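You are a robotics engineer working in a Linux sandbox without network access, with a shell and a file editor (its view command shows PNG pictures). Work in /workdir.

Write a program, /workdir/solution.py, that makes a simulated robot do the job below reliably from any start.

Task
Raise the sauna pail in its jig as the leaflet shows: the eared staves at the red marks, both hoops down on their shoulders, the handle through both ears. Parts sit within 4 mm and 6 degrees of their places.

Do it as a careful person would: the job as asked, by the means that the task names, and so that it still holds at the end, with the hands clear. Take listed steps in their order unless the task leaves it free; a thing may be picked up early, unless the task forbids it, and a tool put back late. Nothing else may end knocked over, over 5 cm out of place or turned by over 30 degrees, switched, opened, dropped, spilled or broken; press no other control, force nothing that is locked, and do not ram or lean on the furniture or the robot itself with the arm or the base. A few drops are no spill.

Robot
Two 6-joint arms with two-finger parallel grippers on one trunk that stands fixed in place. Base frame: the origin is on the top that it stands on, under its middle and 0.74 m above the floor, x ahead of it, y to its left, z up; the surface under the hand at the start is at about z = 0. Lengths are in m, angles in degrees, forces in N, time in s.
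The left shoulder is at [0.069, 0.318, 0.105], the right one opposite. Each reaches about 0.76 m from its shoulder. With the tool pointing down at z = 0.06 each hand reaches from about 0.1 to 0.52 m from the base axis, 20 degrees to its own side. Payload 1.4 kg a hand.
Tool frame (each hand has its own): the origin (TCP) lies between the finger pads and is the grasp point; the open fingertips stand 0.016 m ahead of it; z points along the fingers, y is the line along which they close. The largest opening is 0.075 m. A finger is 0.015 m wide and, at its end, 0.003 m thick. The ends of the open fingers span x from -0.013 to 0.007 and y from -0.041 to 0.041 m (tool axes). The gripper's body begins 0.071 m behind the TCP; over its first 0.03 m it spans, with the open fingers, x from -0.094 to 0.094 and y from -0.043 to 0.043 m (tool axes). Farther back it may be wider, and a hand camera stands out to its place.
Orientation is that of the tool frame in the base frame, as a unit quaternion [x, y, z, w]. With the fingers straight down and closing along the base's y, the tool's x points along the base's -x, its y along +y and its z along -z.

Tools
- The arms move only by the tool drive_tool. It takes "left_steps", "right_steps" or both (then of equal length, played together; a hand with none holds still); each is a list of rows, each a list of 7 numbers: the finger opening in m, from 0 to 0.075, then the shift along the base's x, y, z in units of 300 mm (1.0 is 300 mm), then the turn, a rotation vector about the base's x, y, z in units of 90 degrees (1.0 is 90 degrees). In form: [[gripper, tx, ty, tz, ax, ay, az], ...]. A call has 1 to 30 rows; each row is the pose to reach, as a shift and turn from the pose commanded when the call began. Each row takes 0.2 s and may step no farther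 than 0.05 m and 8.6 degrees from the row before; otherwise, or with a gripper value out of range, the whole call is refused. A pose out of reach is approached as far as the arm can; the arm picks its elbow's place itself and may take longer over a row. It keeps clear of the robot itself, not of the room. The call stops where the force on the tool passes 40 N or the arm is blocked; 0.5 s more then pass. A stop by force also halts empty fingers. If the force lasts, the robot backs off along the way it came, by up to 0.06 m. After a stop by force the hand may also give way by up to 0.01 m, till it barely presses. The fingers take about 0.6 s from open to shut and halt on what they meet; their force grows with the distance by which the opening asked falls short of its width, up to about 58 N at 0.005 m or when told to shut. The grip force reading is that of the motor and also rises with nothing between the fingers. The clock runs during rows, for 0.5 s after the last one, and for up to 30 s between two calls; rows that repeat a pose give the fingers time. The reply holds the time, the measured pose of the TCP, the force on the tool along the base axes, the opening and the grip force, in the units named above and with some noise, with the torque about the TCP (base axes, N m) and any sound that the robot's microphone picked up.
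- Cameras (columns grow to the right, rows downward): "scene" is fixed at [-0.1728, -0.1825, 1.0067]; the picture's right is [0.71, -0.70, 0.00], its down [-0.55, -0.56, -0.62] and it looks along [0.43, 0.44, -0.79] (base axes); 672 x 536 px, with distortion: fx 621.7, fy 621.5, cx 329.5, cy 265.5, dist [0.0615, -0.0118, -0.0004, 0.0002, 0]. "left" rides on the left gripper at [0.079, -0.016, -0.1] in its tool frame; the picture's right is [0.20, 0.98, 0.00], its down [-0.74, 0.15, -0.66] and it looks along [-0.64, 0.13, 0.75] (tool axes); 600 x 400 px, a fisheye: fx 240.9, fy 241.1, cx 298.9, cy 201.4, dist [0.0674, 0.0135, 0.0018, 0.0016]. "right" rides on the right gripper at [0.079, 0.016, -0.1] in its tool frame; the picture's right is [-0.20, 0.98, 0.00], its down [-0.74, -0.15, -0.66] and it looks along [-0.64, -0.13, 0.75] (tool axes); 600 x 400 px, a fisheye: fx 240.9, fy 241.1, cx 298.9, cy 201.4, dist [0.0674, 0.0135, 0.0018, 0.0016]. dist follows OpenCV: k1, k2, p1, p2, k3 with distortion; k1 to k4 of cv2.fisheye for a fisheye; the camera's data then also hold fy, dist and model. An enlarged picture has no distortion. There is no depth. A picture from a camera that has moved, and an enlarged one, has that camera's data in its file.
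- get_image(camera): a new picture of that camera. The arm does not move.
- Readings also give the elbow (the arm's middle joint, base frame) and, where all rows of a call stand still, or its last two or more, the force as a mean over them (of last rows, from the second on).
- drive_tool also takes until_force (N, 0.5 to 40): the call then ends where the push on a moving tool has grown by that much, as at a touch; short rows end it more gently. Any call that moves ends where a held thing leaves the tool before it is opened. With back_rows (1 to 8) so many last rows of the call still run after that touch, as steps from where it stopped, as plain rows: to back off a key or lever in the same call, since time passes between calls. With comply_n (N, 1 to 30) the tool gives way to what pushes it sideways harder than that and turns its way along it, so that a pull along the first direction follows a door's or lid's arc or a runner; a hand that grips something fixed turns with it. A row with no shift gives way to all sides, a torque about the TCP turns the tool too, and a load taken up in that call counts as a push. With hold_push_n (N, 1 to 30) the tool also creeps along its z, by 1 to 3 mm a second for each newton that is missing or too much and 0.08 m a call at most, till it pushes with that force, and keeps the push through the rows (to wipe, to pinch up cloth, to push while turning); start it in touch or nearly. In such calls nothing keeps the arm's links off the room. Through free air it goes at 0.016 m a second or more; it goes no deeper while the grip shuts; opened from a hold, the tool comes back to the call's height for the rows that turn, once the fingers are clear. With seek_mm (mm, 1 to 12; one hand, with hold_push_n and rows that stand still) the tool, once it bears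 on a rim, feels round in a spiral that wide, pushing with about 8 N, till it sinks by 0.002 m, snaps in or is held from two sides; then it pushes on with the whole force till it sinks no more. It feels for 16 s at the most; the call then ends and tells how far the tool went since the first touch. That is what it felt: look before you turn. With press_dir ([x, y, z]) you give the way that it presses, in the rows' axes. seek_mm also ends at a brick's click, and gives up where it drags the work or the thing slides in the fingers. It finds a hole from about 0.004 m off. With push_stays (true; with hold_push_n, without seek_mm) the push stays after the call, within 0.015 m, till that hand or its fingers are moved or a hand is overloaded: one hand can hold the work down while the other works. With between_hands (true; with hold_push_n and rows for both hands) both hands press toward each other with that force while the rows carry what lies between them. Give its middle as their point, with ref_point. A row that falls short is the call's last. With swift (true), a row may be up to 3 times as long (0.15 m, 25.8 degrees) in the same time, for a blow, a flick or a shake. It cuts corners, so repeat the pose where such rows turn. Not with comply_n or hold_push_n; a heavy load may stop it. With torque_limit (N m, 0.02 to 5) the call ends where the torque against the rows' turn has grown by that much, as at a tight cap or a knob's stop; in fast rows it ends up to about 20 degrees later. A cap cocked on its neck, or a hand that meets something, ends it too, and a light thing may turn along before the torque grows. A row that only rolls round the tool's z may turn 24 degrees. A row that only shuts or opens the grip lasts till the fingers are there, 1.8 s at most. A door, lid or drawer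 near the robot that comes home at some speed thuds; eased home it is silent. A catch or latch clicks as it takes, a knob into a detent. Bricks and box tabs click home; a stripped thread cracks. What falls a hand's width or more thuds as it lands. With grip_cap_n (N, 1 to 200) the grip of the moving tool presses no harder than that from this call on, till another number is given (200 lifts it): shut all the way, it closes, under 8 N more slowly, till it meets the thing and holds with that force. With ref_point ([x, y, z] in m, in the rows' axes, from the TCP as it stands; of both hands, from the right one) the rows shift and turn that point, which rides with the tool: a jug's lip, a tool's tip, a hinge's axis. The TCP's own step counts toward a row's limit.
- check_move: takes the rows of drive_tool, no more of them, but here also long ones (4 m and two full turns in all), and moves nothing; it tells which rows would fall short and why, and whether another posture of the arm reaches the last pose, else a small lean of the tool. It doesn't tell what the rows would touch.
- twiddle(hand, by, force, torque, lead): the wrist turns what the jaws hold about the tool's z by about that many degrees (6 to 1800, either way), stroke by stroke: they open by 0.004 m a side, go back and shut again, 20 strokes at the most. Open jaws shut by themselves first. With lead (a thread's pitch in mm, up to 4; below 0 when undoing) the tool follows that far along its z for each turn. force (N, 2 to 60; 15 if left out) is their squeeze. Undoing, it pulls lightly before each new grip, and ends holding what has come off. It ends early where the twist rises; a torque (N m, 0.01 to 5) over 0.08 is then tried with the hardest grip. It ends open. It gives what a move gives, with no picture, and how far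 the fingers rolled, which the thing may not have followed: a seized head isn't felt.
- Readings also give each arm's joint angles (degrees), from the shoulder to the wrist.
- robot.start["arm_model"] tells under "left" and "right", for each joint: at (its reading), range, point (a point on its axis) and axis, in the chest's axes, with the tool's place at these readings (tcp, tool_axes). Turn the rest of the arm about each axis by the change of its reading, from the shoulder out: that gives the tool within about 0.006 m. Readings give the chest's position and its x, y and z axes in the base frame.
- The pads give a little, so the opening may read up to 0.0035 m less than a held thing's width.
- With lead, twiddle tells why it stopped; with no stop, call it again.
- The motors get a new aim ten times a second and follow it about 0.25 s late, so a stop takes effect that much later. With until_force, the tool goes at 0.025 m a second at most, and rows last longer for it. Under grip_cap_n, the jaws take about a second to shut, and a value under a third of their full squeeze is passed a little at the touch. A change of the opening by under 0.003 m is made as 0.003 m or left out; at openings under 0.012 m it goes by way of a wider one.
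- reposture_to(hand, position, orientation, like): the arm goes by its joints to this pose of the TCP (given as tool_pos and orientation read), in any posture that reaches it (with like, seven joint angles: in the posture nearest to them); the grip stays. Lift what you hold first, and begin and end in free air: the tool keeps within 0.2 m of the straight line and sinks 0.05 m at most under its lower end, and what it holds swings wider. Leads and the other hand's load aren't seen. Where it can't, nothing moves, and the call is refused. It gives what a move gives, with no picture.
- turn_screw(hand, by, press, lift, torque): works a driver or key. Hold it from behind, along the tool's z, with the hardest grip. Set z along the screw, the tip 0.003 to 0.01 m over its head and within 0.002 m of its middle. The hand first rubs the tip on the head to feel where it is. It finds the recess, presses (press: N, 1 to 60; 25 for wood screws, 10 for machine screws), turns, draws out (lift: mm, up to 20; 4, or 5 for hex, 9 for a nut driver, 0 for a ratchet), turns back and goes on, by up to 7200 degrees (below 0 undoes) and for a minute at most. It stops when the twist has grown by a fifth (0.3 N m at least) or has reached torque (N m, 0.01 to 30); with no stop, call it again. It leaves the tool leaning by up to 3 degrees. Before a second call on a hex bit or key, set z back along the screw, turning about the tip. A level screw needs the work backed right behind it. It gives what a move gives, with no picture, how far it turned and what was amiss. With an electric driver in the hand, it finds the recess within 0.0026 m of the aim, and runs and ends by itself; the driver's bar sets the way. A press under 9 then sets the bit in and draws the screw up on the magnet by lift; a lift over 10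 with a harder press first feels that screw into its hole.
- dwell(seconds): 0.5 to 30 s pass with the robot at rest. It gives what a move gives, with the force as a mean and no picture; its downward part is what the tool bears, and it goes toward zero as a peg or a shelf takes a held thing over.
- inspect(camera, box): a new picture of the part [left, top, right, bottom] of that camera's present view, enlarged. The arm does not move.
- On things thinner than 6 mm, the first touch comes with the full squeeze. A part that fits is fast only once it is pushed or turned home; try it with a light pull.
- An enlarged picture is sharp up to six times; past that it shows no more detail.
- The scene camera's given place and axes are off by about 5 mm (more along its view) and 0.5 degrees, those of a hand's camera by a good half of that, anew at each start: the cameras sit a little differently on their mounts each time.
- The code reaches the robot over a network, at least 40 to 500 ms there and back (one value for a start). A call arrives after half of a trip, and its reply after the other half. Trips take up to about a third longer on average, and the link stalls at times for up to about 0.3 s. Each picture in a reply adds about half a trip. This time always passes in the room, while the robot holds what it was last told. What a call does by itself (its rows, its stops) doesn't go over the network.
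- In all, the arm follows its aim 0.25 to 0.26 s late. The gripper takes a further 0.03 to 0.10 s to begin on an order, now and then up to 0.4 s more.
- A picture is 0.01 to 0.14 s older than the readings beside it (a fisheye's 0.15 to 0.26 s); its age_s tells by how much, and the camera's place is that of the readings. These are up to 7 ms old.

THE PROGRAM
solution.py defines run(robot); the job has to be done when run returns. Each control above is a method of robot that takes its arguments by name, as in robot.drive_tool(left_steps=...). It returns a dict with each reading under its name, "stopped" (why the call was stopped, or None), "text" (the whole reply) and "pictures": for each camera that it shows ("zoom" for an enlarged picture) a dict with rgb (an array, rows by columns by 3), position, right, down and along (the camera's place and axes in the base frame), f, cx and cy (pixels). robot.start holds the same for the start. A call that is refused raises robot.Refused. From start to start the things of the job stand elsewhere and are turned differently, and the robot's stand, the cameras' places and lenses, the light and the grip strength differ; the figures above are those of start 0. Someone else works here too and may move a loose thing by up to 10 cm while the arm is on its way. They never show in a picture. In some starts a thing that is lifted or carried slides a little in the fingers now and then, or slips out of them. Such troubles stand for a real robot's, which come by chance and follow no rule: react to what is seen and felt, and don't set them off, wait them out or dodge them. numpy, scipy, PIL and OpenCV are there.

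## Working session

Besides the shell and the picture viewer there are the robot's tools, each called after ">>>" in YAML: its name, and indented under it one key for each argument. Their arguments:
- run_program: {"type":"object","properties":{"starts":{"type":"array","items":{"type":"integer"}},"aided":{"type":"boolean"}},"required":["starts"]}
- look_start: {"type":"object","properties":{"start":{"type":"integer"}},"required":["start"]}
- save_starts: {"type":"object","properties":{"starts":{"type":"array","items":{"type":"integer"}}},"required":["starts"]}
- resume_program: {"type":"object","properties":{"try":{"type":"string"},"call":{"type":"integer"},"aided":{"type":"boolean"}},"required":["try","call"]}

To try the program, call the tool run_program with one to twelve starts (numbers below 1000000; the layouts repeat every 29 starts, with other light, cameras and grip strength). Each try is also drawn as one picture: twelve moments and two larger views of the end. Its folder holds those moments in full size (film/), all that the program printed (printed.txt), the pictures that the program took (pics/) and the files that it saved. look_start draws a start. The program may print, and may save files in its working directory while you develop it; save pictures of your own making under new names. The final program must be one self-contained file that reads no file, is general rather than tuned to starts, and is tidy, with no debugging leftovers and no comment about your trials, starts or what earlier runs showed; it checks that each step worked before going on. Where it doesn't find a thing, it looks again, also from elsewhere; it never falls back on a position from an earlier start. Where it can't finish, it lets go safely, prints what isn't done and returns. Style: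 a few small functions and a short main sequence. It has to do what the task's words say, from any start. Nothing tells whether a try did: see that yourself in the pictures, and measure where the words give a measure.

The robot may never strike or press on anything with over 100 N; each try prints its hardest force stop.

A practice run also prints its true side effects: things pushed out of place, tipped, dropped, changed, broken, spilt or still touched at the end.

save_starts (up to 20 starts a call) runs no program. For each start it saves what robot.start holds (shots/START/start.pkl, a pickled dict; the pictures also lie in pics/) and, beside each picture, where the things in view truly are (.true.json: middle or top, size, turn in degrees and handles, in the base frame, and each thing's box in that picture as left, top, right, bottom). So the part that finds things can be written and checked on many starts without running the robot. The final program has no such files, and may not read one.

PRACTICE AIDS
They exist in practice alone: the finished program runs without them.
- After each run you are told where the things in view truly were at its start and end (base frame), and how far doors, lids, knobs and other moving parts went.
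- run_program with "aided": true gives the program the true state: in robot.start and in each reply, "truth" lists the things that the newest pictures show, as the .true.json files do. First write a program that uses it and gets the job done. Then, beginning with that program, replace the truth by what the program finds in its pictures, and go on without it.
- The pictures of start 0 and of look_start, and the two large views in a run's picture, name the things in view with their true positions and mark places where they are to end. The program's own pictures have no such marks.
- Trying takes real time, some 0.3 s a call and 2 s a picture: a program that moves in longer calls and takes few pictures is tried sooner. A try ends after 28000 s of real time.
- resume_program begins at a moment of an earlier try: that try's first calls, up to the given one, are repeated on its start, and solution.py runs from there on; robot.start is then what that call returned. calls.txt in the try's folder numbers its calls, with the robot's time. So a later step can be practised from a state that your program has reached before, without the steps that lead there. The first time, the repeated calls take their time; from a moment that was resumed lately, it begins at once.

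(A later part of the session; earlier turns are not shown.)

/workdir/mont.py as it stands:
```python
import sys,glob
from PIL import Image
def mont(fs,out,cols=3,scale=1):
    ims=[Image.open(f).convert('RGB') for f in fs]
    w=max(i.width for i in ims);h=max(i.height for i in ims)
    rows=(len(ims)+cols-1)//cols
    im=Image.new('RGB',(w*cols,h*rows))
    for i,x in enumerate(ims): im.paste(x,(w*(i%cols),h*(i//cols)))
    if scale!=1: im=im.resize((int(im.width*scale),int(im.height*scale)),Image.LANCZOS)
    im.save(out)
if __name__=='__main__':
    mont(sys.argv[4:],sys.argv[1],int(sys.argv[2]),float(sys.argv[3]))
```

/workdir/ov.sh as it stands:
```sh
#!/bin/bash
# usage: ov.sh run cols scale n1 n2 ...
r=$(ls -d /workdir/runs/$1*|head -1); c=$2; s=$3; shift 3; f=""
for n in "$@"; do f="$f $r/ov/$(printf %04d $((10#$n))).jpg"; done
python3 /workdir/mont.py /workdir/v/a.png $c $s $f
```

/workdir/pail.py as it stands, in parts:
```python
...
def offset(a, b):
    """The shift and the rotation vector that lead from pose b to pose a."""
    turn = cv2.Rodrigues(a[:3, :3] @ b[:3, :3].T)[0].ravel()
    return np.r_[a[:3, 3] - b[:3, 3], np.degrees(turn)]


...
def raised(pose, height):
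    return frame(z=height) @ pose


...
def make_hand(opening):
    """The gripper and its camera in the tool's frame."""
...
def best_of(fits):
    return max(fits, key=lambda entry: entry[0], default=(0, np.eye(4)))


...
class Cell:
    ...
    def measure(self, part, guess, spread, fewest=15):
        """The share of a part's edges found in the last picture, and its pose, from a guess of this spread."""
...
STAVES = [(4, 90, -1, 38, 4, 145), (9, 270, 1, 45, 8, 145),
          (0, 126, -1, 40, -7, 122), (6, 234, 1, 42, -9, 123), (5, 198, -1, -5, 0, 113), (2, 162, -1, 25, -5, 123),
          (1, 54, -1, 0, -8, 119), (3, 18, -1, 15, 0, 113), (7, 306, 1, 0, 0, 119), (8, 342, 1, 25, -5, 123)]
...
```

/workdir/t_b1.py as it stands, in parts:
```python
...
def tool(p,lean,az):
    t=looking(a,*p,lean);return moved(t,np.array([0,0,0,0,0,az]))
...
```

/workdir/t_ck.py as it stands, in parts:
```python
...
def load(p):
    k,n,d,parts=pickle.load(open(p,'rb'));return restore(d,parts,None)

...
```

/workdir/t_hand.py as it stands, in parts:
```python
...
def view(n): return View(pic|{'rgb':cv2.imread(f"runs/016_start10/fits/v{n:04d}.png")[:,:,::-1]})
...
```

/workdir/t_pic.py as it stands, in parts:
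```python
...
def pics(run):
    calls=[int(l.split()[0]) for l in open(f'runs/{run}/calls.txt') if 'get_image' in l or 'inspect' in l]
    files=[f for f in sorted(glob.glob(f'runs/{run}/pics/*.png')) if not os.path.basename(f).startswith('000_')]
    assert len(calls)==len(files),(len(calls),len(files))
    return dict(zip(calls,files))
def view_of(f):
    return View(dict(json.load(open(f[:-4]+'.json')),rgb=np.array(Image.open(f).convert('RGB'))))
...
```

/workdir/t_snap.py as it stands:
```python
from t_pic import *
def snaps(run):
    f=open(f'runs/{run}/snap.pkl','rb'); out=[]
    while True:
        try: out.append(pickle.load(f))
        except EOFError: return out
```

```bash
cd /workdir; cat > t_sl.py <<'E'
from t_snap import *
def setup(run,c,e,P):
    al=[*c.staves,c.bottom,*c.hoops,c.handle]
    for p,pose,there in zip(al,e['poses'],e['there']):
        p.pose=pose
        if there and p not in c.parts: c.parts.append(p)
        if not there and p in c.parts: c.parts.remove(p)
    c.held=al[e['part']] if e['held'] else None; c.hand=make_hand(round(e['width'],1))
    c.view=view_of(P[e['n']]); c.view.world,c.view.tool=e['world'],e['tool']; return al[e['part']]
if __name__=='__main__':
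  out=[]
  for s in map(int,sys.argv[1:]):
    run=f'031_start{s}'; P=pics(run); c=load(f'runs/{run}/ck02.pkl'); seen={}; base={}
    for e in snaps(run):
        if e['held'] and e['part']<10 and e['fisheye'] and e['r'][0]>0:
            seen[e['part']]=seen.get(e['part'],0)+1
            if seen[e['part']]>3: continue
            p=setup(run,c,e,P); tool=inv(e['world'])@e['tool']
            if seen[e['part']]==1: base[e['part']]=e['r'][1]; first=e['grip']; continue
            g=base[e['part']]
            st=c.measure(p,g,(.4,.3,.4,.5,.15,.4),100)
            sl=[c.measure(p,inv(tool)@raised(tool@g,-d),(3,.3,3,.5,3,.4),100) for d in (0,6,12)]
            b=best_of(sl); o=lambda m:offset(m@inv(g),np.eye(4))
            print(s,e['n'],[q[1] for q in STAVES if q[0]==e['part']][0],'steady %.2f'%st[0],'slid %.2f'%b[0],o(b[1]),'| run',o(e['r'][1]),flush=True)
E
python3 t_sl.py 9 0 10 5 > /tmp/a.txt & python3 t_sl.py 6 11 14 12 > /tmp/b.txt; wait; cat /tmp/a.txt /tmp/b.txt
```

```text
9 62 90 steady 0.50 slid 0.70 [ 3.48 -0.11  3.83  0.23 -3.7  -0.11] | run [ 5.41  0.21 10.92  0.38 -3.89  0.22]
9 67 90 steady 0.55 slid 0.71 [ 2.75  0.06  6.26  0.31 -2.45 -0.18] | run [ 5.39  0.17 10.88  0.29 -3.89  0.05]
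9 102 270 steady 0.55 slid 0.60 [ 1.44 -0.13  0.68 -0.23 -0.02 -0.4 ] | run [ 0.43  0.21  0.23 -0.56 -0.05 -0.82]
9 111 270 steady 0.56 slid 0.61 [ 1.56 -0.08  0.59 -0.23 -0.68 -0.41] | run [-0.12  0.36  0.03 -0.57 -0.03 -0.99]
9 155 126 steady 0.66 slid 0.69 [ 1.83 -0.12 -0.97  0.07 -1.32 -0.15] | run [-0.03  0.1  -0.05  0.19  0.   -0.22]
9 160 126 steady 0.66 slid 0.65 [-0.17  0.04  0.09  0.35  0.2  -0.1 ] | run [ 0.04 -0.02 -0.11  0.35  0.04 -0.07]
9 189 234 steady 0.61 slid 0.67 [-0.98  0.3   1.39  0.08  0.71  0.07] | run [-0.03  0.26 -0.01 -0.01 -0.   -0.04]
9 193 234 steady 0.55 slid 0.62 [-1.39  0.26  1.89 -0.08  0.98  0.03] | run [-0.04 -0.09  0.08 -0.15  0.    0.17]
9 224 198 steady 0.72 slid 0.72 [-0.05 -0.03 -0.14  0.26  0.21  0.02] | run [-0.02 -0.06 -0.05  0.21  0.    0.14]
9 229 198 steady 0.69 slid 0.71 [-1.14  0.3   1.92  0.28  0.53  0.07] | run [-0.02  0.05  0.02  0.18  0.    0.08]
9 258 162 steady 0.83 slid 0.84 [-0.66  0.17  0.5   0.26  0.35 -0.09] | run [-0.02  0.07 -0.01  0.2  -0.01 -0.12]
9 261 162 steady 0.73 slid 0.73 [ 0.7   0.13  2.46 -0.15 -1.93  0.07] | run [ 0.01 -0.21 -0.18  0.92  0.02  1.  ]
9 295 54 steady 0.65 slid 0.65 [ 0.07  0.08 -0.1   0.06 -0.02 -0.19] | run [ 0.02  0.12  0.    0.05 -0.01 -0.45]
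9 329 18 steady 0.68 slid 0.69 [-0.75  0.13  1.44  0.24  0.3   0.23] | run [-0.05  0.39  5.22  0.58  1.41 -0.12]
9 333 18 steady 0.58 slid 0.58 [-0.02  0.1   0.72  0.11  0.02  0.13] | run [-0.19  0.75  5.23  0.04  1.38 -1.08]
9 359 306 steady 0.67 slid 0.69 [-0.24  0.08  0.44 -0.05  0.21  0.03] | run [ 0.08  0.03  0.02 -0.1   0.01 -0.06]
9 363 306 steady 0.54 slid 0.57 [-0.57  0.15  0.87 -0.04  0.   -0.02] | run [-0.1   0.01  0.08 -0.08 -0.09 -0.1 ]
9 389 342 steady 0.73 slid 0.72 [-0.58  0.18  0.67  0.11  0.38  0.25] | run [-0.02 -0.    0.06  0.15 -0.01  0.57]
9 392 342 steady 0.61 slid 0.62 [-0.7   0.15  0.9   0.18  0.18  0.27] | run [-0.21 -0.08  0.15  0.43 -0.09  0.91]
0 64 90 steady 0.79 slid 0.79 [ 0.03 -0.1  -0.94 -0.15  0.61 -0.15] | run [ 0.31 -0.08  0.1  -0.19 -0.01 -0.04]
0 69 90 steady 0.77 slid 0.76 [ 0.59 -0.2  -0.89 -0.22 -0.24 -0.04] | run [ 0.32 -0.1   0.13 -0.17 -0.02 -0.  ]
0 101 270 steady 0.69 slid 0.71 [-0.06  0.07  0.75  0.12  0.87  0.08] | run [-0.05 -0.16  0.02  0.2  -0.01  0.39]
0 106 270 steady 0.70 slid 0.74 [ 0.06  0.09  0.19  0.07  0.77 -0.04] | run [-0.09 -0.01 -0.04  0.12  0.01  0.18]
0 134 126 steady 0.74 slid 0.73 [ 0.08 -0.09 -0.28  0.07  0.15 -0.19] | run [-0.11 -0.08 -0.09  0.06 -0.01 -0.16]
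0 140 126 steady 0.78 slid 0.80 [-0.09 -0.07 -0.06  0.16  0.47 -0.22] | run [-0.09 -0.11 -0.1   0.13  0.01 -0.15]
0 168 234 steady 0.45 slid 0.48 [-1.93 -0.13 -4.22  0.32 -2.02  0.35] | run [ 0.2  -0.28  0.09  0.4   0.    0.58]
0 172 234 steady 0.38 slid 0.50 [ 8.31 -0.29  4.28  0.42  1.63 -0.2 ] | run [ 0.31 -0.19  0.02  1.01  0.07  0.86]
0 213 198 steady 0.72 slid 0.76 [-1.32  0.43  2.64  0.51  0.71  0.06] | run [ 0.04  0.08  0.05  0.34 -0.01  0.11]
0 218 198 steady 0.75 slid 0.79 [-1.85  0.43  3.38  0.42  0.58  0.4 ] | run [-0.   -0.    0.05  0.33  0.01  0.41]
0 246 162 steady 0.83 slid 0.83 [-0.2   0.03 -0.12  0.19  0.17 -0.16] | run [-0.03  0.04 -0.16  0.19  0.04 -0.19]
0 250 162 steady 0.77 slid 0.81 [-0.82  0.06  0.71  0.31  0.5   0.15] | run [-0.18 -0.14 -0.23  0.41  0.02  0.41]
0 277 54 steady 0.73 slid 0.73 [-0.23  0.07 -0.25  0.3   0.11  0.23] | run [-0.16  0.06 -0.2   0.31  0.05  0.37]
0 315 18 steady 0.70 slid 0.69 [-0.12  0.05  0.23  0.16  0.09 -0.03] | run [ 0.02  0.03  0.03  0.16 -0.03 -0.  ]
0 318 18 steady 0.60 slid 0.62 [ 0.1   0.11  0.53  0.14  0.   -0.09] | run [ 0.14  0.11  0.18  0.14 -0.06 -0.16]
0 346 306 steady 0.71 slid 0.72 [ 0.12 -0.12 -0.32 -0.26 -0.11 -0.03] | run [-0.08 -0.06  0.02 -0.24 -0.03 -0.08]
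0 350 306 steady 0.57 slid 0.57 [-0.71  0.18  1.05 -0.04 -0.12 -0.18] | run [-0.17  0.03  0.09 -0.14 -0.09 -0.42]
0 379 342 steady 0.75 slid 0.71 [ 0.32  0.04  0.   -0.22  0.54 -0.14] | run [-0.17  0.8   4.22  0.01 -0.53 -0.28]
0 394 342 steady 0.74 slid 0.73 [-0.    0.06  0.36 -0.07  0.04  0.01] | run [-0.45  0.77  4.22  0.14 -0.6  -0.27]
10 112 90 steady 0.80 slid 0.81 [ 1.02 -0.07  0.84 -0.22  0.03 -0.19] | run [ 0.06 -0.03  0.   -0.2   0.01 -0.19]
10 116 90 steady 0.80 slid 0.84 [ 1.14 -0.1   0.44 -0.23  0.2  -0.22] | run [ 0.1  -0.07 -0.02 -0.16  0.01 -0.09]
10 147 270 steady 0.36 slid 0.65 [ 9.92 -0.11 12.68 -0.02 -6.11  0.21] | run [ 0.2   0.08  0.13 -0.13 -0.04 -0.96]
10 155 270 steady 0.41 slid 0.65 [ 8.5  -0.09 10.06 -0.63 -4.16  0.06] | run [-0.34  0.12 -0.   -0.92 -0.02 -0.67]
5 67 90 steady 0.80 slid 0.79 [ 0.48 -0.05 -0.15  0.16  0.72 -0.11] | run [ 0.11 -0.03 -0.04  0.17  0.04  0.06]
5 71 90 steady 0.75 slid 0.74 [ 0.5  -0.13 -0.3   0.15  0.51 -0.08] | run [ 0.07 -0.13 -0.06  0.19  0.03  0.11]
5 106 270 steady 0.53 slid 0.56 [ 0.1   0.08  0.94 -0.07  1.59  0.02] | run [-0.05 -0.1  -0.03 -0.03  0.    0.31]
5 110 270 steady 0.63 slid 0.64 [ 0.21  0.07  0.64 -0.08  1.38 -0.01] | run [-0.07 -0.12  0.04  0.08 -0.02  0.39]
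5 138 126 steady 0.69 slid 0.71 [-0.    0.   -0.25  0.21 -0.03 -0.06] | run [-0.06  0.02 -0.14  0.21  0.01 -0.07]
5 142 126 steady 0.76 slid 0.77 [-0.02  0.   -0.18  0.36 -0.01 -0.06] | run [-0.04  0.01 -0.14  0.38  0.01 -0.04]
5 172 234 steady 0.68 slid 0.71 [-0.65  0.02  0.64  0.15  0.43  0.3 ] | run [-0.12 -0.21 -0.02  0.37  0.03  0.72]
5 178 234 steady 0.67 slid 0.70 [-0.55 -0.04  0.43 -0.02  0.4   0.13] | run [-0.08 -0.1  -0.1  -0.04  0.04  0.17]
5 208 198 steady 0.71 slid 0.75 [-1.18  0.15  2.28  0.14  0.43  0.35] | run [ 0.05 -0.21  0.1  -0.01  0.01  0.62]
5 212 198 steady 0.70 slid 0.71 [-1.56  0.24  3.25  0.36  0.76  0.48] | run [ 0.07 -0.22  0.1   0.09  0.01  0.85]
5 243 162 steady 0.83 slid 0.84 [-0.35  0.08  0.54  0.26  0.24 -0.05] | run [ 0.02  0.03 -0.06  0.22  0.03 -0.1 ]
5 247 162 steady 0.78 slid 0.80 [-0.56  0.08  0.51  0.19 -0.35  0.12] | run [-0.1  -0.17 -0.11  0.58 -0.02  0.67]
5 278 54 steady 0.61 slid 0.57 [-0.93  0.25  1.4   0.41  1.51  0.06] | run [-0.08 -0.41 -0.95  0.16 -0.03  2.93]
5 362 54 steady 0.77 slid 0.77 [ 0.03  0.15 -0.53  0.31  0.22  0.25] | run [-0.17 -0.67 -0.95  0.29 -0.09  4.32]
5 464 18 steady 0.77 slid 0.81 [-0.4   0.11  0.79  0.31  0.17  0.06] | run [ 0.05 -0.01  0.05  0.3  -0.03  0.13]
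5 467 18 steady 0.79 slid 0.80 [-0.44  0.2   0.98  0.25  0.24 -0.06] | run [ 0.06  0.03  0.11  0.29 -0.01  0.11]
5 496 306 steady 0.71 slid 0.72 [-0.12 -0.04 -0.02 -0.05  0.2  -0.11] | run [ 0.02 -0.01 -0.05 -0.08  0.02 -0.28]
5 500 306 steady 0.61 slid 0.63 [-0.54  0.16  0.74  0.01  0.05  0.02] | run [-0.07  0.08  0.05 -0.02 -0.05 -0.11]
5 529 342 steady 0.75 slid 0.74 [-0.42  0.    0.57 -0.03  0.23 -0.01] | run [-0.02  0.05  0.05 -0.15 -0.01 -0.32]
5 540 342 steady 0.67 slid 0.68 [-0.34 -0.    0.45  0.07  0.2   0.13] | run [-0.01 -0.08  0.04  0.09 -0.    0.22]
6 60 90 steady 0.76 slid 0.79 [ 0.42 -0.06 -0.55 -0.05  1.47 -0.1 ] | run [-0.1  -0.06 -0.09 -0.04  0.01  0.18]
6 64 90 steady 0.82 slid 0.82 [ 0.41 -0.08 -0.91 -0.09  0.95 -0.02] | run [-0.13 -0.05 -0.1  -0.06  0.01  0.22]
6 94 270 steady 0.69 slid 0.72 [ 0.45 -0.11 -0.07  0.19  0.88 -0.04] | run [ 0.12 -0.05 -0.04  0.11  0.03  0.03]
6 100 270 steady 0.65 slid 0.65 [ 0.32 -0.    0.23  0.14  0.72 -0.08] | run [ 0.04  0.15  0.05 -0.1  -0.01 -0.19]
6 129 126 steady 0.66 slid 0.68 [-0.34  0.05  0.08  0.22  0.17 -0.  ] | run [-0.11  0.04 -0.11  0.23  0.01  0.  ]
6 133 126 steady 0.69 slid 0.71 [-0.27 -0.03 -0.    0.31  0.15  0.04] | run [-0.07 -0.05 -0.12  0.37  0.01  0.11]
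6 163 234 steady 0.64 slid 0.69 [-0.87  0.14  0.61 -0.01  0.62  0.17] | run [-0.2   0.02 -0.02  0.04 -0.    0.31]
6 167 234 steady 0.54 slid 0.55 [-0.69  0.08  0.54 -0.05  0.86  0.16] | run [-0.07  0.03  0.12  0.06 -0.01  0.36]
6 199 198 steady 0.74 slid 0.75 [-1.45  0.36  3.36  0.57  1.46 -0.18] | run [-0.05  0.05  0.09  0.23 -0.03 -0.08]
6 203 198 steady 0.70 slid 0.69 [-1.13  0.21  2.06  0.14  0.27  0.27] | run [-0.09 -0.05  0.1   0.09 -0.05  0.41]
6 234 162 steady 0.76 slid 0.75 [-0.23  0.03  0.45  0.19  0.15 -0.16] | run [ 0.04 -0.01  0.04  0.16 -0.01 -0.22]
6 237 162 steady 0.73 slid 0.75 [-0.13 -0.04  0.24  0.4   0.3   0.09] | run [-0.11 -0.14  0.    0.54 -0.06  0.54]
6 266 54 steady 0.59 slid 0.61 [ 0.35  0.07 -0.82  0.25 -0.08  0.43] | run [-0.06  0.09 -0.15  0.28  0.07  0.91]
6 304 18 steady 0.66 slid 0.69 [-1.07  0.12 -2.33  0.37  0.52  0.1 ] | run [-0.15  0.06 -0.    0.32 -0.04  0.26]
6 309 18 steady 0.63 slid 0.71 [-1.34  0.17 -1.93  0.33  0.67  0.12] | run [-0.06  0.02  0.    0.23  0.02  0.21]
6 335 306 steady 0.72 slid 0.73 [ 0.21 -0.09  0.02 -0.12  0.    0.02] | run [ 0.19 -0.08  0.02 -0.13  0.   -0.05]
6 339 306 steady 0.59 slid 0.60 [ 0.66 -0.15 -0.51 -0.17  0.65 -0.02] | run [ 0.12 -0.05  0.08 -0.07 -0.03 -0.01]
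6 366 342 steady 0.71 slid 0.72 [-0.06 -0.07 -0.15 -0.23 -0.05  0.21] | run [-0.13 -0.06  0.   -0.19 -0.04  0.28]
6 370 342 steady 0.63 slid 0.64 [-0.05 -0.04 -0.18 -0.15 -0.05  0.28] | run [-0.17 -0.04  0.   -0.02 -0.04  0.55]
11 72 90 steady 0.71 slid 0.73 [ 0.1  -0.01 -0.35 -0.    1.   -0.14] | run [-0.26  0.02 -0.09 -0.    0.   -0.01]
11 76 90 steady 0.67 slid 0.70 [ 0.39 -0.07 -1.   -0.05  1.07 -0.2 ] | run [-0.25  0.04 -0.1  -0.04  0.   -0.09]
11 107 270 steady 0.58 slid 0.57 [-0.4   0.13  1.69  0.4   1.29 -0.07] | run [-0.09  0.25  0.11 -0.13 -0.01 -0.38]
11 111 270 steady 0.61 slid 0.62 [-0.1   0.07  1.11  0.31  1.32 -0.11] | run [-0.13  0.26  0.06 -0.14 -0.01 -0.37]
11 140 126 steady 0.69 slid 0.70 [ 0.27  0.14 -0.61  0.35 -0.18 -0.05] | run [-0.    0.22 -0.17  0.39  0.01 -0.07]
11 143 126 steady 0.64 slid 0.64 [-0.45  0.08  0.37  0.41  0.38  0.01] | run [ 0.04 -0.04 -0.14  0.45  0.04  0.15]
11 186 234 steady 0.65 slid 0.65 [-0.92  0.17  1.01  0.23  0.64  0.11] | run [-0.04  0.2   0.21  0.19  0.01  0.01]
11 190 234 steady 0.57 slid 0.60 [-1.08  0.11  1.27  0.01  0.82 -0.05] | run [ 0.03  0.28  0.15 -0.18  0.01 -0.43]
11 219 198 steady 0.82 slid 0.81 [ 0.5  -0.05 -0.84  0.29  0.02  0.  ] | run [-0.01  0.02 -0.05  0.31  0.    0.07]
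11 224 198 steady 0.72 slid 0.77 [-1.89  0.27  3.11  0.14  0.42  0.3 ] | run [-0.14  0.01  0.07  0.16 -0.08  0.28]
11 252 162 steady 0.67 slid 0.68 [-0.03  0.01 -0.09  0.13  0.01 -0.17] | run [-0.03  0.04 -0.04  0.12 -0.   -0.22]
11 257 162 steady 0.72 slid 0.76 [ 0.29 -0.13 -0.6   0.41  0.17  0.2 ] | run [-0.11 -0.19 -0.13  0.52 -0.01  0.61]
11 286 54 steady 0.65 slid 0.68 [-1.07  0.11  1.58  0.1   0.31  0.4 ] | run [-0.01 -0.06 -0.08  0.08 -0.01  0.5 ]
11 289 54 steady 0.51 slid 0.59 [-0.75  0.02  0.55 -0.29 -1.02  0.05] | run [ 0.02 -0.1  -0.03  0.07  0.01  0.1 ]
11 319 18 steady 0.72 slid 0.72 [ 0.15  0.08 -0.09  0.2  -0.11  0.06] | run [-0.12  0.17  3.61  0.31  1.63 -0.26]
11 322 18 steady 0.74 slid 0.74 [-0.82  0.23  1.04  0.13  0.11 -0.08] | run [ 0.28  0.19  3.64  0.35  1.74 -0.53]
11 356 306 steady 0.68 slid 0.68 [-0.27  0.05  0.27 -0.09  0.17  0.02] | run [ 0.08  0.01 -0.06 -0.1   0.01 -0.03]
11 360 306 steady 0.55 slid 0.55 [-1.97  0.39  3.23 -0.04  0.4   0.26] | run [-0.16  0.01  0.04 -0.15 -0.03  0.17]
11 387 342 steady 0.69 slid 0.71 [-0.39  0.05  0.49  0.12  0.31  0.15] | run [ 0.07 -0.01  0.02  0.13 -0.    0.21]
11 391 342 steady 0.67 slid 0.68 [-0.48  0.05  0.5   0.18  0.12  0.09] | run [-0.13  0.02  0.14  0.21 -0.07  0.15]
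14 74 90 steady 0.85 slid 0.85 [ 0.31 -0.08 -0.06  0.15  0.68 -0.14] | run [ 0.03 -0.1   0.03  0.15  0.01  0.04]
14 79 90 steady 0.78 slid 0.79 [ 0.16 -0.09  0.23  0.09  0.6  -0.13] | run [ 0.02 -0.1   0.04  0.07 -0.   -0.04]
14 111 270 steady 0.69 slid 0.70 [-1.02 -0.12 -1.69  0.33  0.98 -0.23] | run [ 0.01 -0.24 -0.01  0.61  0.03  0.26]
14 115 270 steady 0.72 slid 0.72 [-0.19 -0.01  0.12  0.42  0.26 -0.02] | run [-0.14 -0.09 -0.04  0.5   0.02  0.1 ]
14 143 126 steady 0.73 slid 0.74 [ 0.16  0.02 -0.29  0.18 -0.14 -0.04] | run [ 0.    0.04 -0.02  0.2  -0.02 -0.02]
14 147 126 steady 0.76 slid 0.78 [-0.08 -0.   -0.05  0.22  0.16 -0.07] | run [ 0.01 -0.02 -0.11  0.22  0.02 -0.03]
14 176 234 steady 0.74 slid 0.74 [ 0.12 -0.08 -0.22 -0.1  -0.13  0.1 ] | run [-0.02 -0.01  0.03 -0.08 -0.03  0.06]
14 181 234 steady 0.70 slid 0.70 [-0.04  0.05 -0.16 -0.18 -0.04 -0.07] | run [-0.09  0.17 -0.05 -0.21 -0.02 -0.21]
14 209 198 steady 0.80 slid 0.80 [-1.3   0.37  2.2   0.34  0.43  0.15] | run [-0.11  0.06 -0.04  0.22  0.02  0.15]
14 213 198 steady 0.67 slid 0.70 [-1.75  0.45  3.4   0.52  0.97  0.06] | run [-0.22  0.09  0.05  0.24 -0.13  0.01]
14 243 162 steady 0.79 slid 0.82 [-0.18  0.05  0.45  0.29  0.17  0.07] | run [ 0.1   0.   -0.    0.31  0.01  0.11]
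14 247 162 steady 0.72 slid 0.74 [-0.31  0.14  0.54  0.29  0.24 -0.02] | run [ 0.08  0.06  0.01  0.28  0.01 -0.04]
14 279 54 steady 0.61 slid 0.59 [ 0.21  0.06  6.7  -0.25 -0.96 -0.39] | run [ 0.06  0.28 -0.01 -0.13  0.03 -2.14]
14 352 54 steady 0.66 slid 0.69 [-0.75  0.17  1.39  0.26  0.13  0.17] | run [-0.05 -0.12 -0.14  0.7  -0.07  2.35]
14 405 18 steady 0.77 slid 0.77 [-0.33  0.18  1.19  0.18  0.13  0.07] | run [-0.04  0.08 -0.05  0.18  0.02  0.06]
14 408 18 steady 0.75 slid 0.75 [-0.31  0.16  0.53  0.17  0.2   0.1 ] | run [-0.03  0.1  -0.06  0.2   0.03  0.18]
14 436 306 steady 0.73 slid 0.72 [ 0.29 -0.18 -0.36 -0.11  0.03  0.1 ] | run [ 0.14 -0.12 -0.01 -0.09  0.01  0.16]
14 440 306 steady 0.61 slid 0.59 [-0.35 -0.03  0.56 -0.16  1.23  0.09] | run [ 0.09 -0.08  0.14  0.03 -0.04  0.43]
14 468 342 steady 0.78 slid 0.81 [-0.75  0.19  1.23  0.11  0.43  0.15] | run [-0.01 -0.01  0.03  0.05 -0.01  0.21]
14 471 342 steady 0.66 slid 0.71 [-0.79  0.23  1.6   0.08  0.43  0.06] | run [ 0.03  0.1   0.14 -0.06 -0.05 -0.19]
12 64 90 steady 0.77 slid 0.77 [ 1.18 -0.    1.47  0.19  0.42 -0.13] | run [-0.    0.02 -0.    0.23 -0.01 -0.07]
12 69 90 steady 0.77 slid 0.76 [ 0.14 -0.09 -0.57  0.21  0.84 -0.29] | run [-0.22  0.   -0.11  0.22  0.01 -0.2 ]
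12 107 270 steady 0.63 slid 0.64 [-1.18 -0.01 -1.   -0.09  1.45 -0.22] | run [-0.16  0.02  0.02 -0.19 -0.01 -0.11]
12 115 270 steady 0.57 slid 0.63 [-1.13  0.06 -0.35 -0.01  1.37 -0.11] | run [-0.56  0.06 -0.07 -0.32 -0.03 -0.02]
12 144 126 steady 0.63 slid 0.62 [-0.31  0.06  0.15  0.32  0.18  0.02] | run [-0.05 -0.01 -0.08  0.35 -0.    0.08]
12 147 126 steady 0.68 slid 0.65 [ 0.8  -0.01 -1.47  0.34 -0.54 -0.07] | run [ 0.03  0.09 -0.15  0.41  0.   -0.02]
12 178 234 steady 0.72 slid 0.69 [ 0.12 -0.09 -0.74 -0.22 -0.15  0.07] | run [-0.1  -0.02 -0.35 -0.21 -0.    0.05]
12 182 234 steady 0.62 slid 0.62 [-0.34  0.01  0.04 -0.21  0.12 -0.  ] | run [-0.14 -0.05 -0.21 -0.24 -0.02  0.01]
12 213 198 steady 0.69 slid 0.69 [ 0.27 -0.02 -0.51  0.2   0.13  0.11] | run [-0.02 -0.16  0.05  0.02  0.01  0.58]
12 217 198 steady 0.70 slid 0.73 [-2.12  0.35  3.59  0.12  0.59  0.46] | run [-0.12 -0.11  0.12  0.03 -0.07  0.6 ]
```

```bash
cd /workdir; grep -n "TROUBLE" runs/031_start*/log.txt | cut -c1-110; n=$(grep -n "off its seat" runs/031_start22/log.txt | head -1 | cut -d: -f1); sed -n "$((n-45)),$((n+8))p" runs/031_start22/log.txt | grep -v "jig\|route\|stave 0.00" | cut -c1-120
```

```text
runs/031_start10/log.txt:79:   TROUBLE at call 66: the bottom is off its seat
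runs/031_start10/log.txt:199:   TROUBLE at call 152: the way is blocked
runs/031_start10/log.txt:208:   TROUBLE at call 160: the way is blocked
runs/031_start10/log.txt:217:   TROUBLE at call 168: the way is blocked
runs/031_start10/log.txt:226:   TROUBLE at call 176: the way is blocked
runs/031_start10/log.txt:236:   TROUBLE at call 185: the way is blocked
runs/031_start11/log.txt:710:   TROUBLE at call 498: the way is blocked
runs/031_start12/log.txt:390:   TROUBLE at call 258: the plain stave is off its seat
runs/031_start12/log.txt:394:   TROUBLE at call 264: the plain stave is lost
runs/031_start12/log.txt:395:   TROUBLE at call 265: the plain stave is lost
runs/031_start2/log.txt:48:   TROUBLE at call 30: the way is blocked
runs/031_start2/log.txt:759:   TROUBLE at call 566: the way is blocked
runs/031_start22/log.txt:462:   TROUBLE at call 287: the plain stave is off its seat
runs/031_start3/log.txt:54:   TROUBLE at call 32: the way is blocked
runs/031_start6/log.txt:635:   TROUBLE at call 398: the arm was stopped: stopped in row 9 (left hand): the hel
runs/031_start6/log.txt:731:   TROUBLE at call 501: the arm was stopped: stopped in row 30 (left hand): the he
runs/031_start6/log.txt:761:   TROUBLE at call 515: the narrow hoop was not found
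runs/031_start6/log.txt:791:   TROUBLE at call 531: the narrow hoop was not found
runs/031_start6/log.txt:821:   TROUBLE at call 547: the narrow hoop was not found
runs/031_start7/log.txt:808:   TROUBLE at call 561: the way is blocked
runs/031_start7/log.txt:854:   TROUBLE at call 662: the way is blocked
runs/031_start7/log.txt:900:   TROUBLE at call 756: the way is blocked
runs/031_start7/log.txt:1009:   TROUBLE at call 915: the way is blocked
   [263] plain stave 0.58 n148 [-0.04  0.06  0.05  0.6  -0.02 -0.21]
   settle 0.89 in 1
   settle 0.66 in 2
   near True [-0.27  0.11  0.49 -0.1  -0.1  -0.2 ] 3 2.5
   near True [ 0.45 -0.31 -1.37  0.    0.02  0.04] 4 3
   [282] plain stave 0.40 n139 [-0.12 -0.7  -0.57  0.44 -0.2   0.42]
   TROUBLE at call 287: the plain stave is off its seat
   settle 0.98 in 0
   near True [ 0.1   0.44  0.19  0.08  0.1  -0.  ] 6 6
   width 7.0
```

```bash
cd /workdir; sed -n "440,475p" runs/031_start22/log.txt | cut -c1-120; ./ov.sh 031_start22 3 0.5 277 279 280 282 283 285 2>&1 | tail -1; ls runs/031_start22/ov | sed -n '/027/,/029/p' | head -30
```

```text
   [273] jig 0.87 n600 [-0.12 -0.06  0.09 -0.    0.05  0.04]
   [274] jig 0.79 n1034 [ 0.    0.01 -1.97 -0.03  0.02 -0.01]
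   [274] plain stave 0.00 n16 [0. 0. 0. 0. 0. 0.]
   [274] plain stave 0.00 n16 [0. 0. 0. 0. 0. 0.]
   [274] plain stave 0.00 n14 [0. 0. 0. 0. 0. 0.]
   [274] plain stave 0.00 n17 [0. 0. 0. 0. 0. 0.]
   [273] plain stave 0.00 n67 [0. 0. 0. 0. 0. 0.]
   near True [ 0.45 -0.31 -1.37  0.    0.02  0.04] 4 3
   [278] jig 0.87 n652 [ 0.23 -0.18 -0.1   0.    0.01 -0.05]
   [278] plain stave 0.00 n61 [-1.45  0.56 -1.12 -1.74 -0.38 -1.95]
   [279] jig 0.80 n1040 [ 0.    0.01 -2.12 -0.03  0.02 -0.01]
   [279] plain stave 0.00 n31 [0. 0. 0. 0. 0. 0.]
   route 38 rows 1.7s
   [282] jig 0.81 n692 [ 0.14  0.6  -0.73  0.21 -0.05 -0.01]
   [282] plain stave 0.40 n139 [-0.12 -0.7  -0.57  0.44 -0.2   0.42]
   [283] jig 0.86 n867 [ 0.    0.01 -2.76 -0.03  0.02 -0.02]
   [283] plain stave 0.00 n66 [0. 0. 0. 0. 0. 0.]
   route 34 rows 2.5s
   [286] jig 0.74 n317 [ 0.06 -0.7   0.06 -0.16 -0.07 -0.03]
   [286] plain stave 0.00 n51 [0. 0. 0. 0. 0. 0.]
   [287] jig 0.82 n872 [ 0.    0.01 -2.02 -0.03  0.02 -0.  ]
   [287] plain stave 0.00 n35 [0. 0. 0. 0. 0. 0.]
   TROUBLE at call 287: the plain stave is off its seat
   route 26 rows 1.0s
   [291] jig 0.89 n638 [ 0.26  0.16 -0.07  0.13 -0.05  0.09]
   [291] plain stave 0.00 n69 [-0.89 -0.02 -0.04 -0.01  0.11 -0.57]
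   settle 0.98 in 0
   [294] jig 0.87 n597 [-0.28 -0.22  0.21 -0.03  0.08 -0.01]
   [294] plain stave 0.00 n68 [-1.04  0.04 -0.08 -0.01  0.03 -1.42]
   near True [ 0.1   0.44  0.19  0.08  0.1  -0.  ] 6 6
   width 7.0
   [296] jig 0.87 n592 [ 0.21  0.1   0.07  0.08 -0.06  0.02]
   [298] jig 0.87 n664 [ 0.16 -0.   -0.21  0.03  0.08 -0.05]
   [299] jig 0.81 n1049 [ 0.    0.01 -2.01 -0.04  0.02 -0.  ]
   [299] plain stave 0.00 n41 [0. 0. 0. 0. 0. 0.]
   [299] plain stave 0.00 n41 [0. 0. 0. 0. 0. 0.]
FileNotFoundError: [Errno 2] No such file or directory: '/workdir/runs/031_start22/ov/0277.jpg'
0270.jpg
0271.jpg
0273.jpg
0274.jpg
0278.jpg
0279.jpg
0282.jpg
0283.jpg
0286.jpg
0287.jpg
0291.jpg
```

```bash
cd /workdir; ./ov.sh 031_start22 2 0.75 278 282 286 283 2>&1 | tail -1
```

```text
(no output)
```

View /workdir/v/a.png

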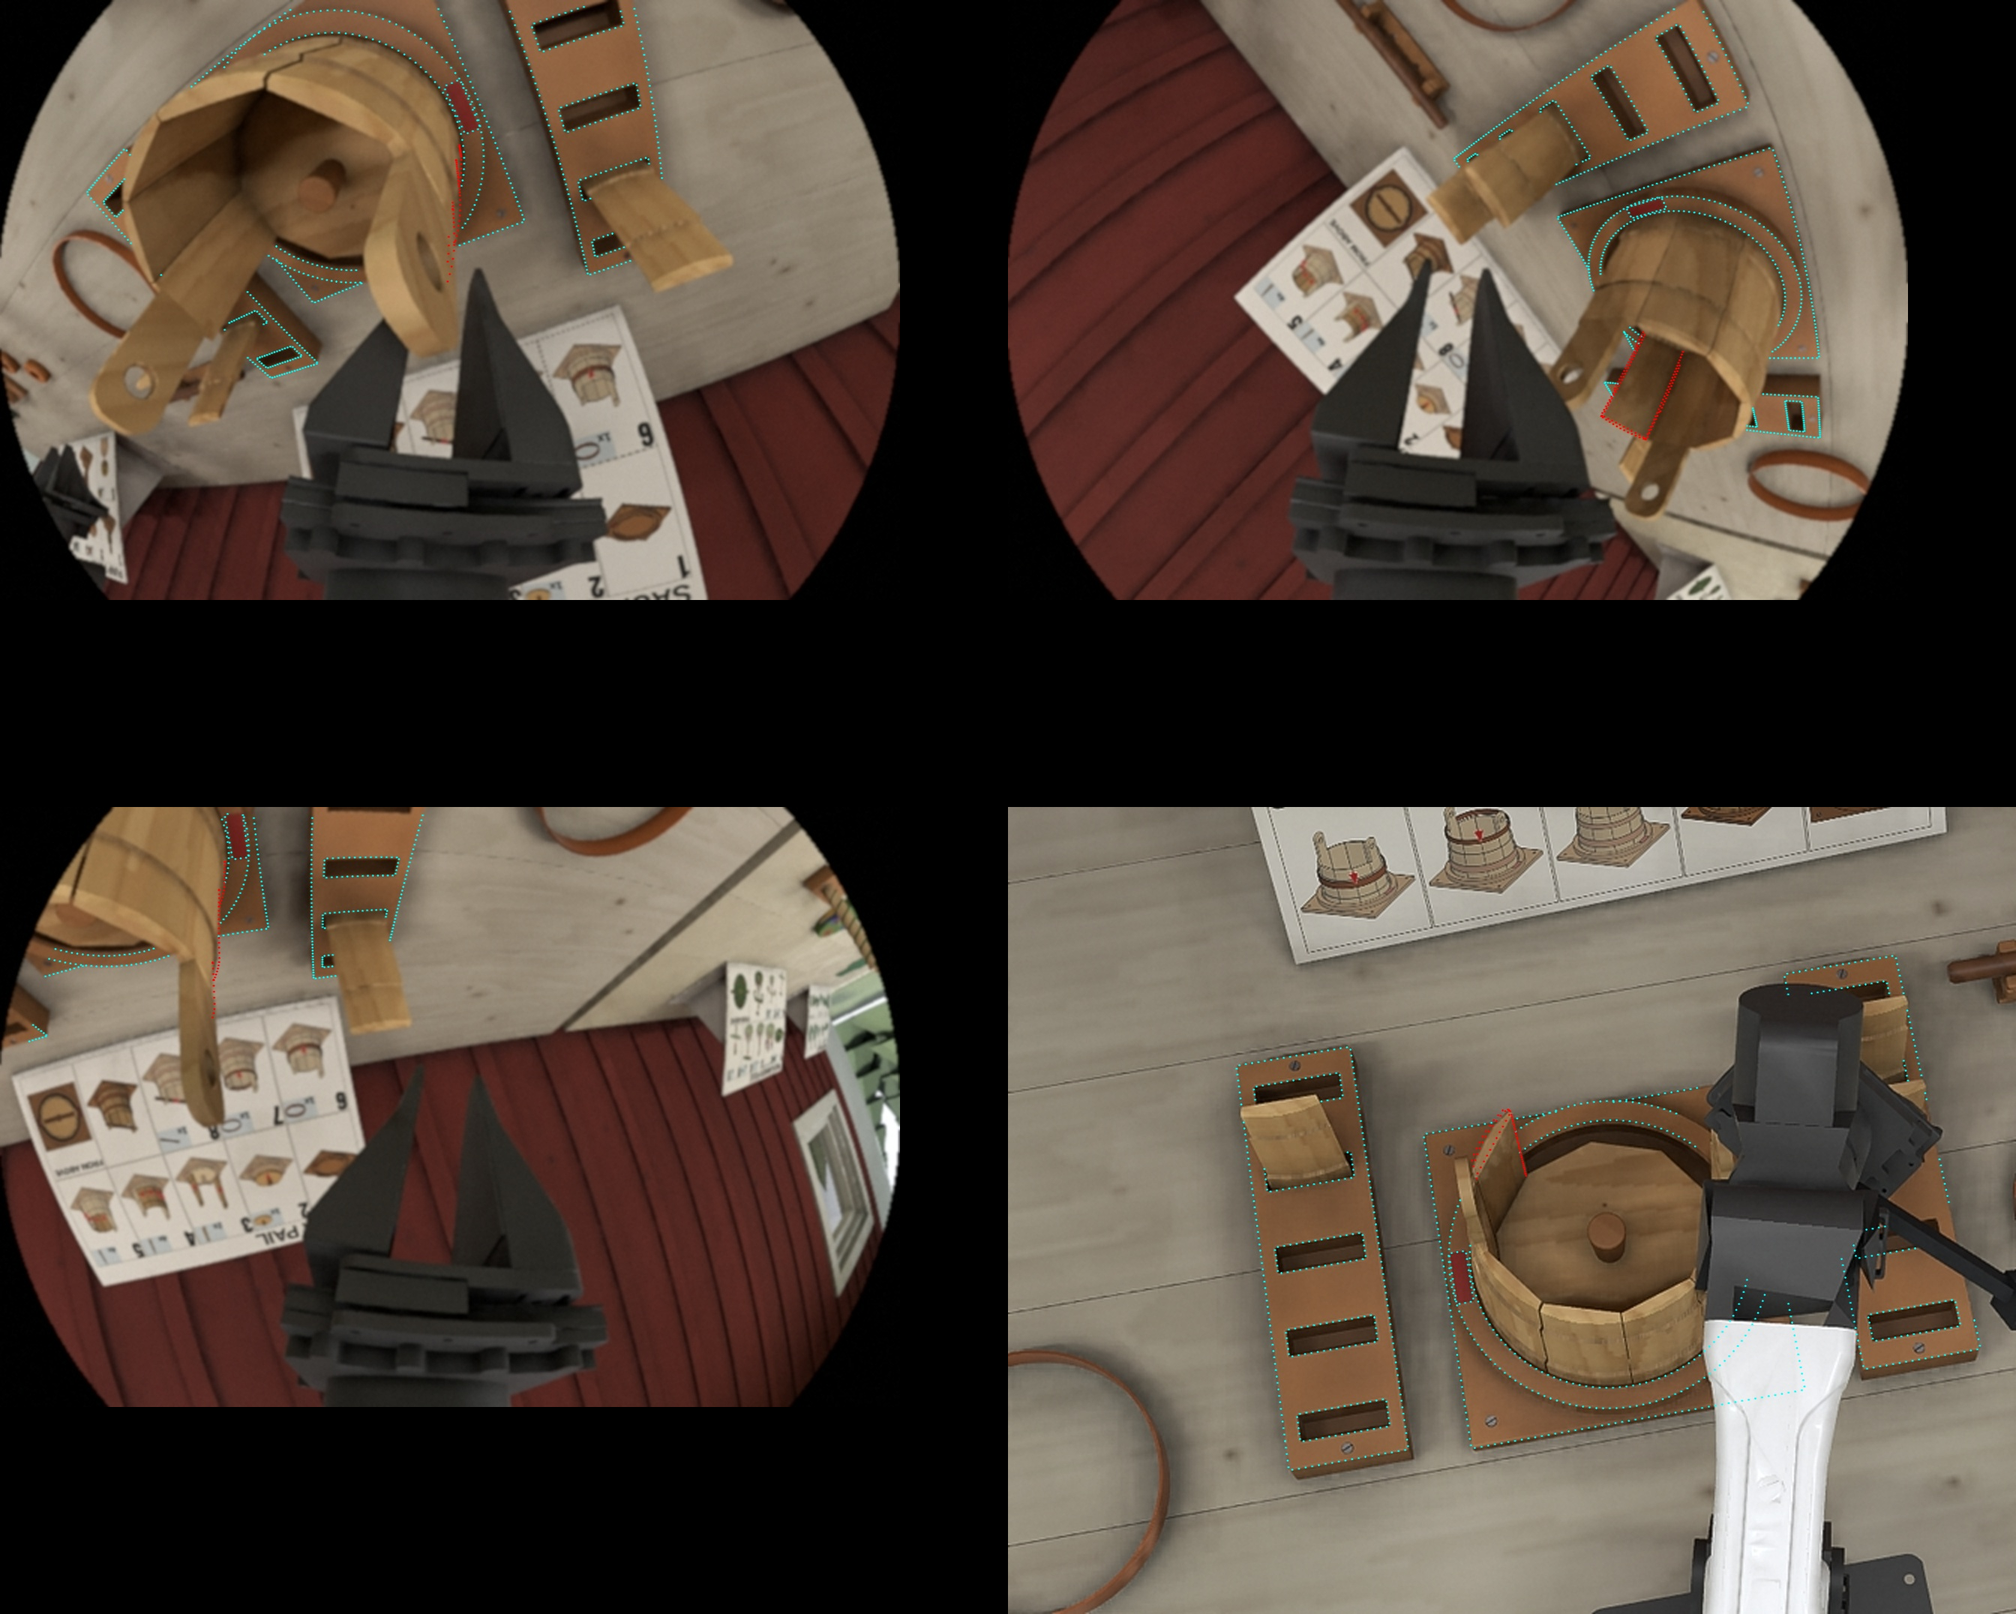

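```bash
cd /workdir; cat > t_dr.py <<'E'
from t_snap import *
run='031_start6'
c=load(f'runs/{run}/ck13.pkl'); a=c.arm
for n in (396,499):
    e=[e for e in snaps(run) if e['n']==n][-1]; held=e['r'][1]
    print('lifted',(inv(e['world'])@e['tool']@held)[:3,3])
P=pics(run)
import re
for l in open(f'runs/{run}/printed.txt'): print(l[:200].rstrip())
sv=pickle.load(open(f'runs/{run}/servo.pkl','rb'))
for e in sv:
    if e['n'] in (397,398,400,500,501,503): print(e['n'],e['held'],len(e['path']),a.pose(e['q0'])[:3,3],a.pose(e['q'])[:3,3],a.pose(e['path'][-1])[:3,3])
E
python3 t_dr.py; grep -h "width" runs/031_start6/log.txt | tr -d '\n'; ls runs/031_start6/film
```

```text
lifted [-23.57 362.2   23.45]
lifted [-120.68 -319.34   29.55]
   SLID at call 300 plain stave [ 1.28 -0.3   2.88 -0.27 -0.17 -1.43]
   !! 398 stopped in row 9 (left hand): the held thing left the tool; the commanded pose is now the measured one []
   TROUBLE at call 398: the arm was stopped: stopped in row 9 (left hand): the held thing left the tool; the commanded pose is now the measured one
Trouble: the arm was stopped: stopped in row 9 (left hand): the held thing left the tool; the commanded pose is now the measured one
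   !! 501 stopped in row 30 (left hand): the held thing left the tool; the commanded pose is now the measured one []
   TROUBLE at call 501: the arm was stopped: stopped in row 30 (left hand): the held thing left the tool; the commanded pose is now the measured one
Trouble: the arm was stopped: stopped in row 30 (left hand): the held thing left the tool; the commanded pose is now the measured one
   TROUBLE at call 515: the narrow hoop was not found
Trouble: the narrow hoop was not found
   TROUBLE at call 531: the narrow hoop was not found
Trouble: the narrow hoop was not found
   TROUBLE at call 547: the narrow hoop was not found
Trouble: the narrow hoop was not found
NOT DONE the narrow hoop
== end: call 548, 1866s cpu 167 0:0 1:1 2:16 3:42 4:76 5:114 6:147 7:182 8:218 9:249 10:288 11:321 12:350 13:385 14:479 15:481
397 broad hoop 2 [-84.5  414.72  53.48] [-86.9  415.71  53.39] [-83.18 418.59  58.88]
400 None 20 [-21.45 368.78 106.58] [-118.76  320.86  257.42] [-120.  320.  250.]
500 narrow hoop 1 [ -60.99 -369.46   50.75] [ -60.71 -369.04   51.46] [ -62.66 -367.63   51.33]
503 None 25 [  -2.75 -134.88  216.48] [-180.85 -320.68  250.71] [-179.45 -320.74  250.27]
   width 20.6   width 6.1000000000000005   width 6.1000000000000005   width 6.7   width 6.7   width 7.0   width 6.7   width 7.0   width 7.0   width 7.0   width 6.7   width 1.4   width 2.0   width 1.400_0s.png
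01_38s.png
02_76s.png
03_131s.png
04_166s.png
05_238s.png
06_296s.png
07_419s.png
08_526s.png
09_721s.png
10_852s.png
11_959s.png
```

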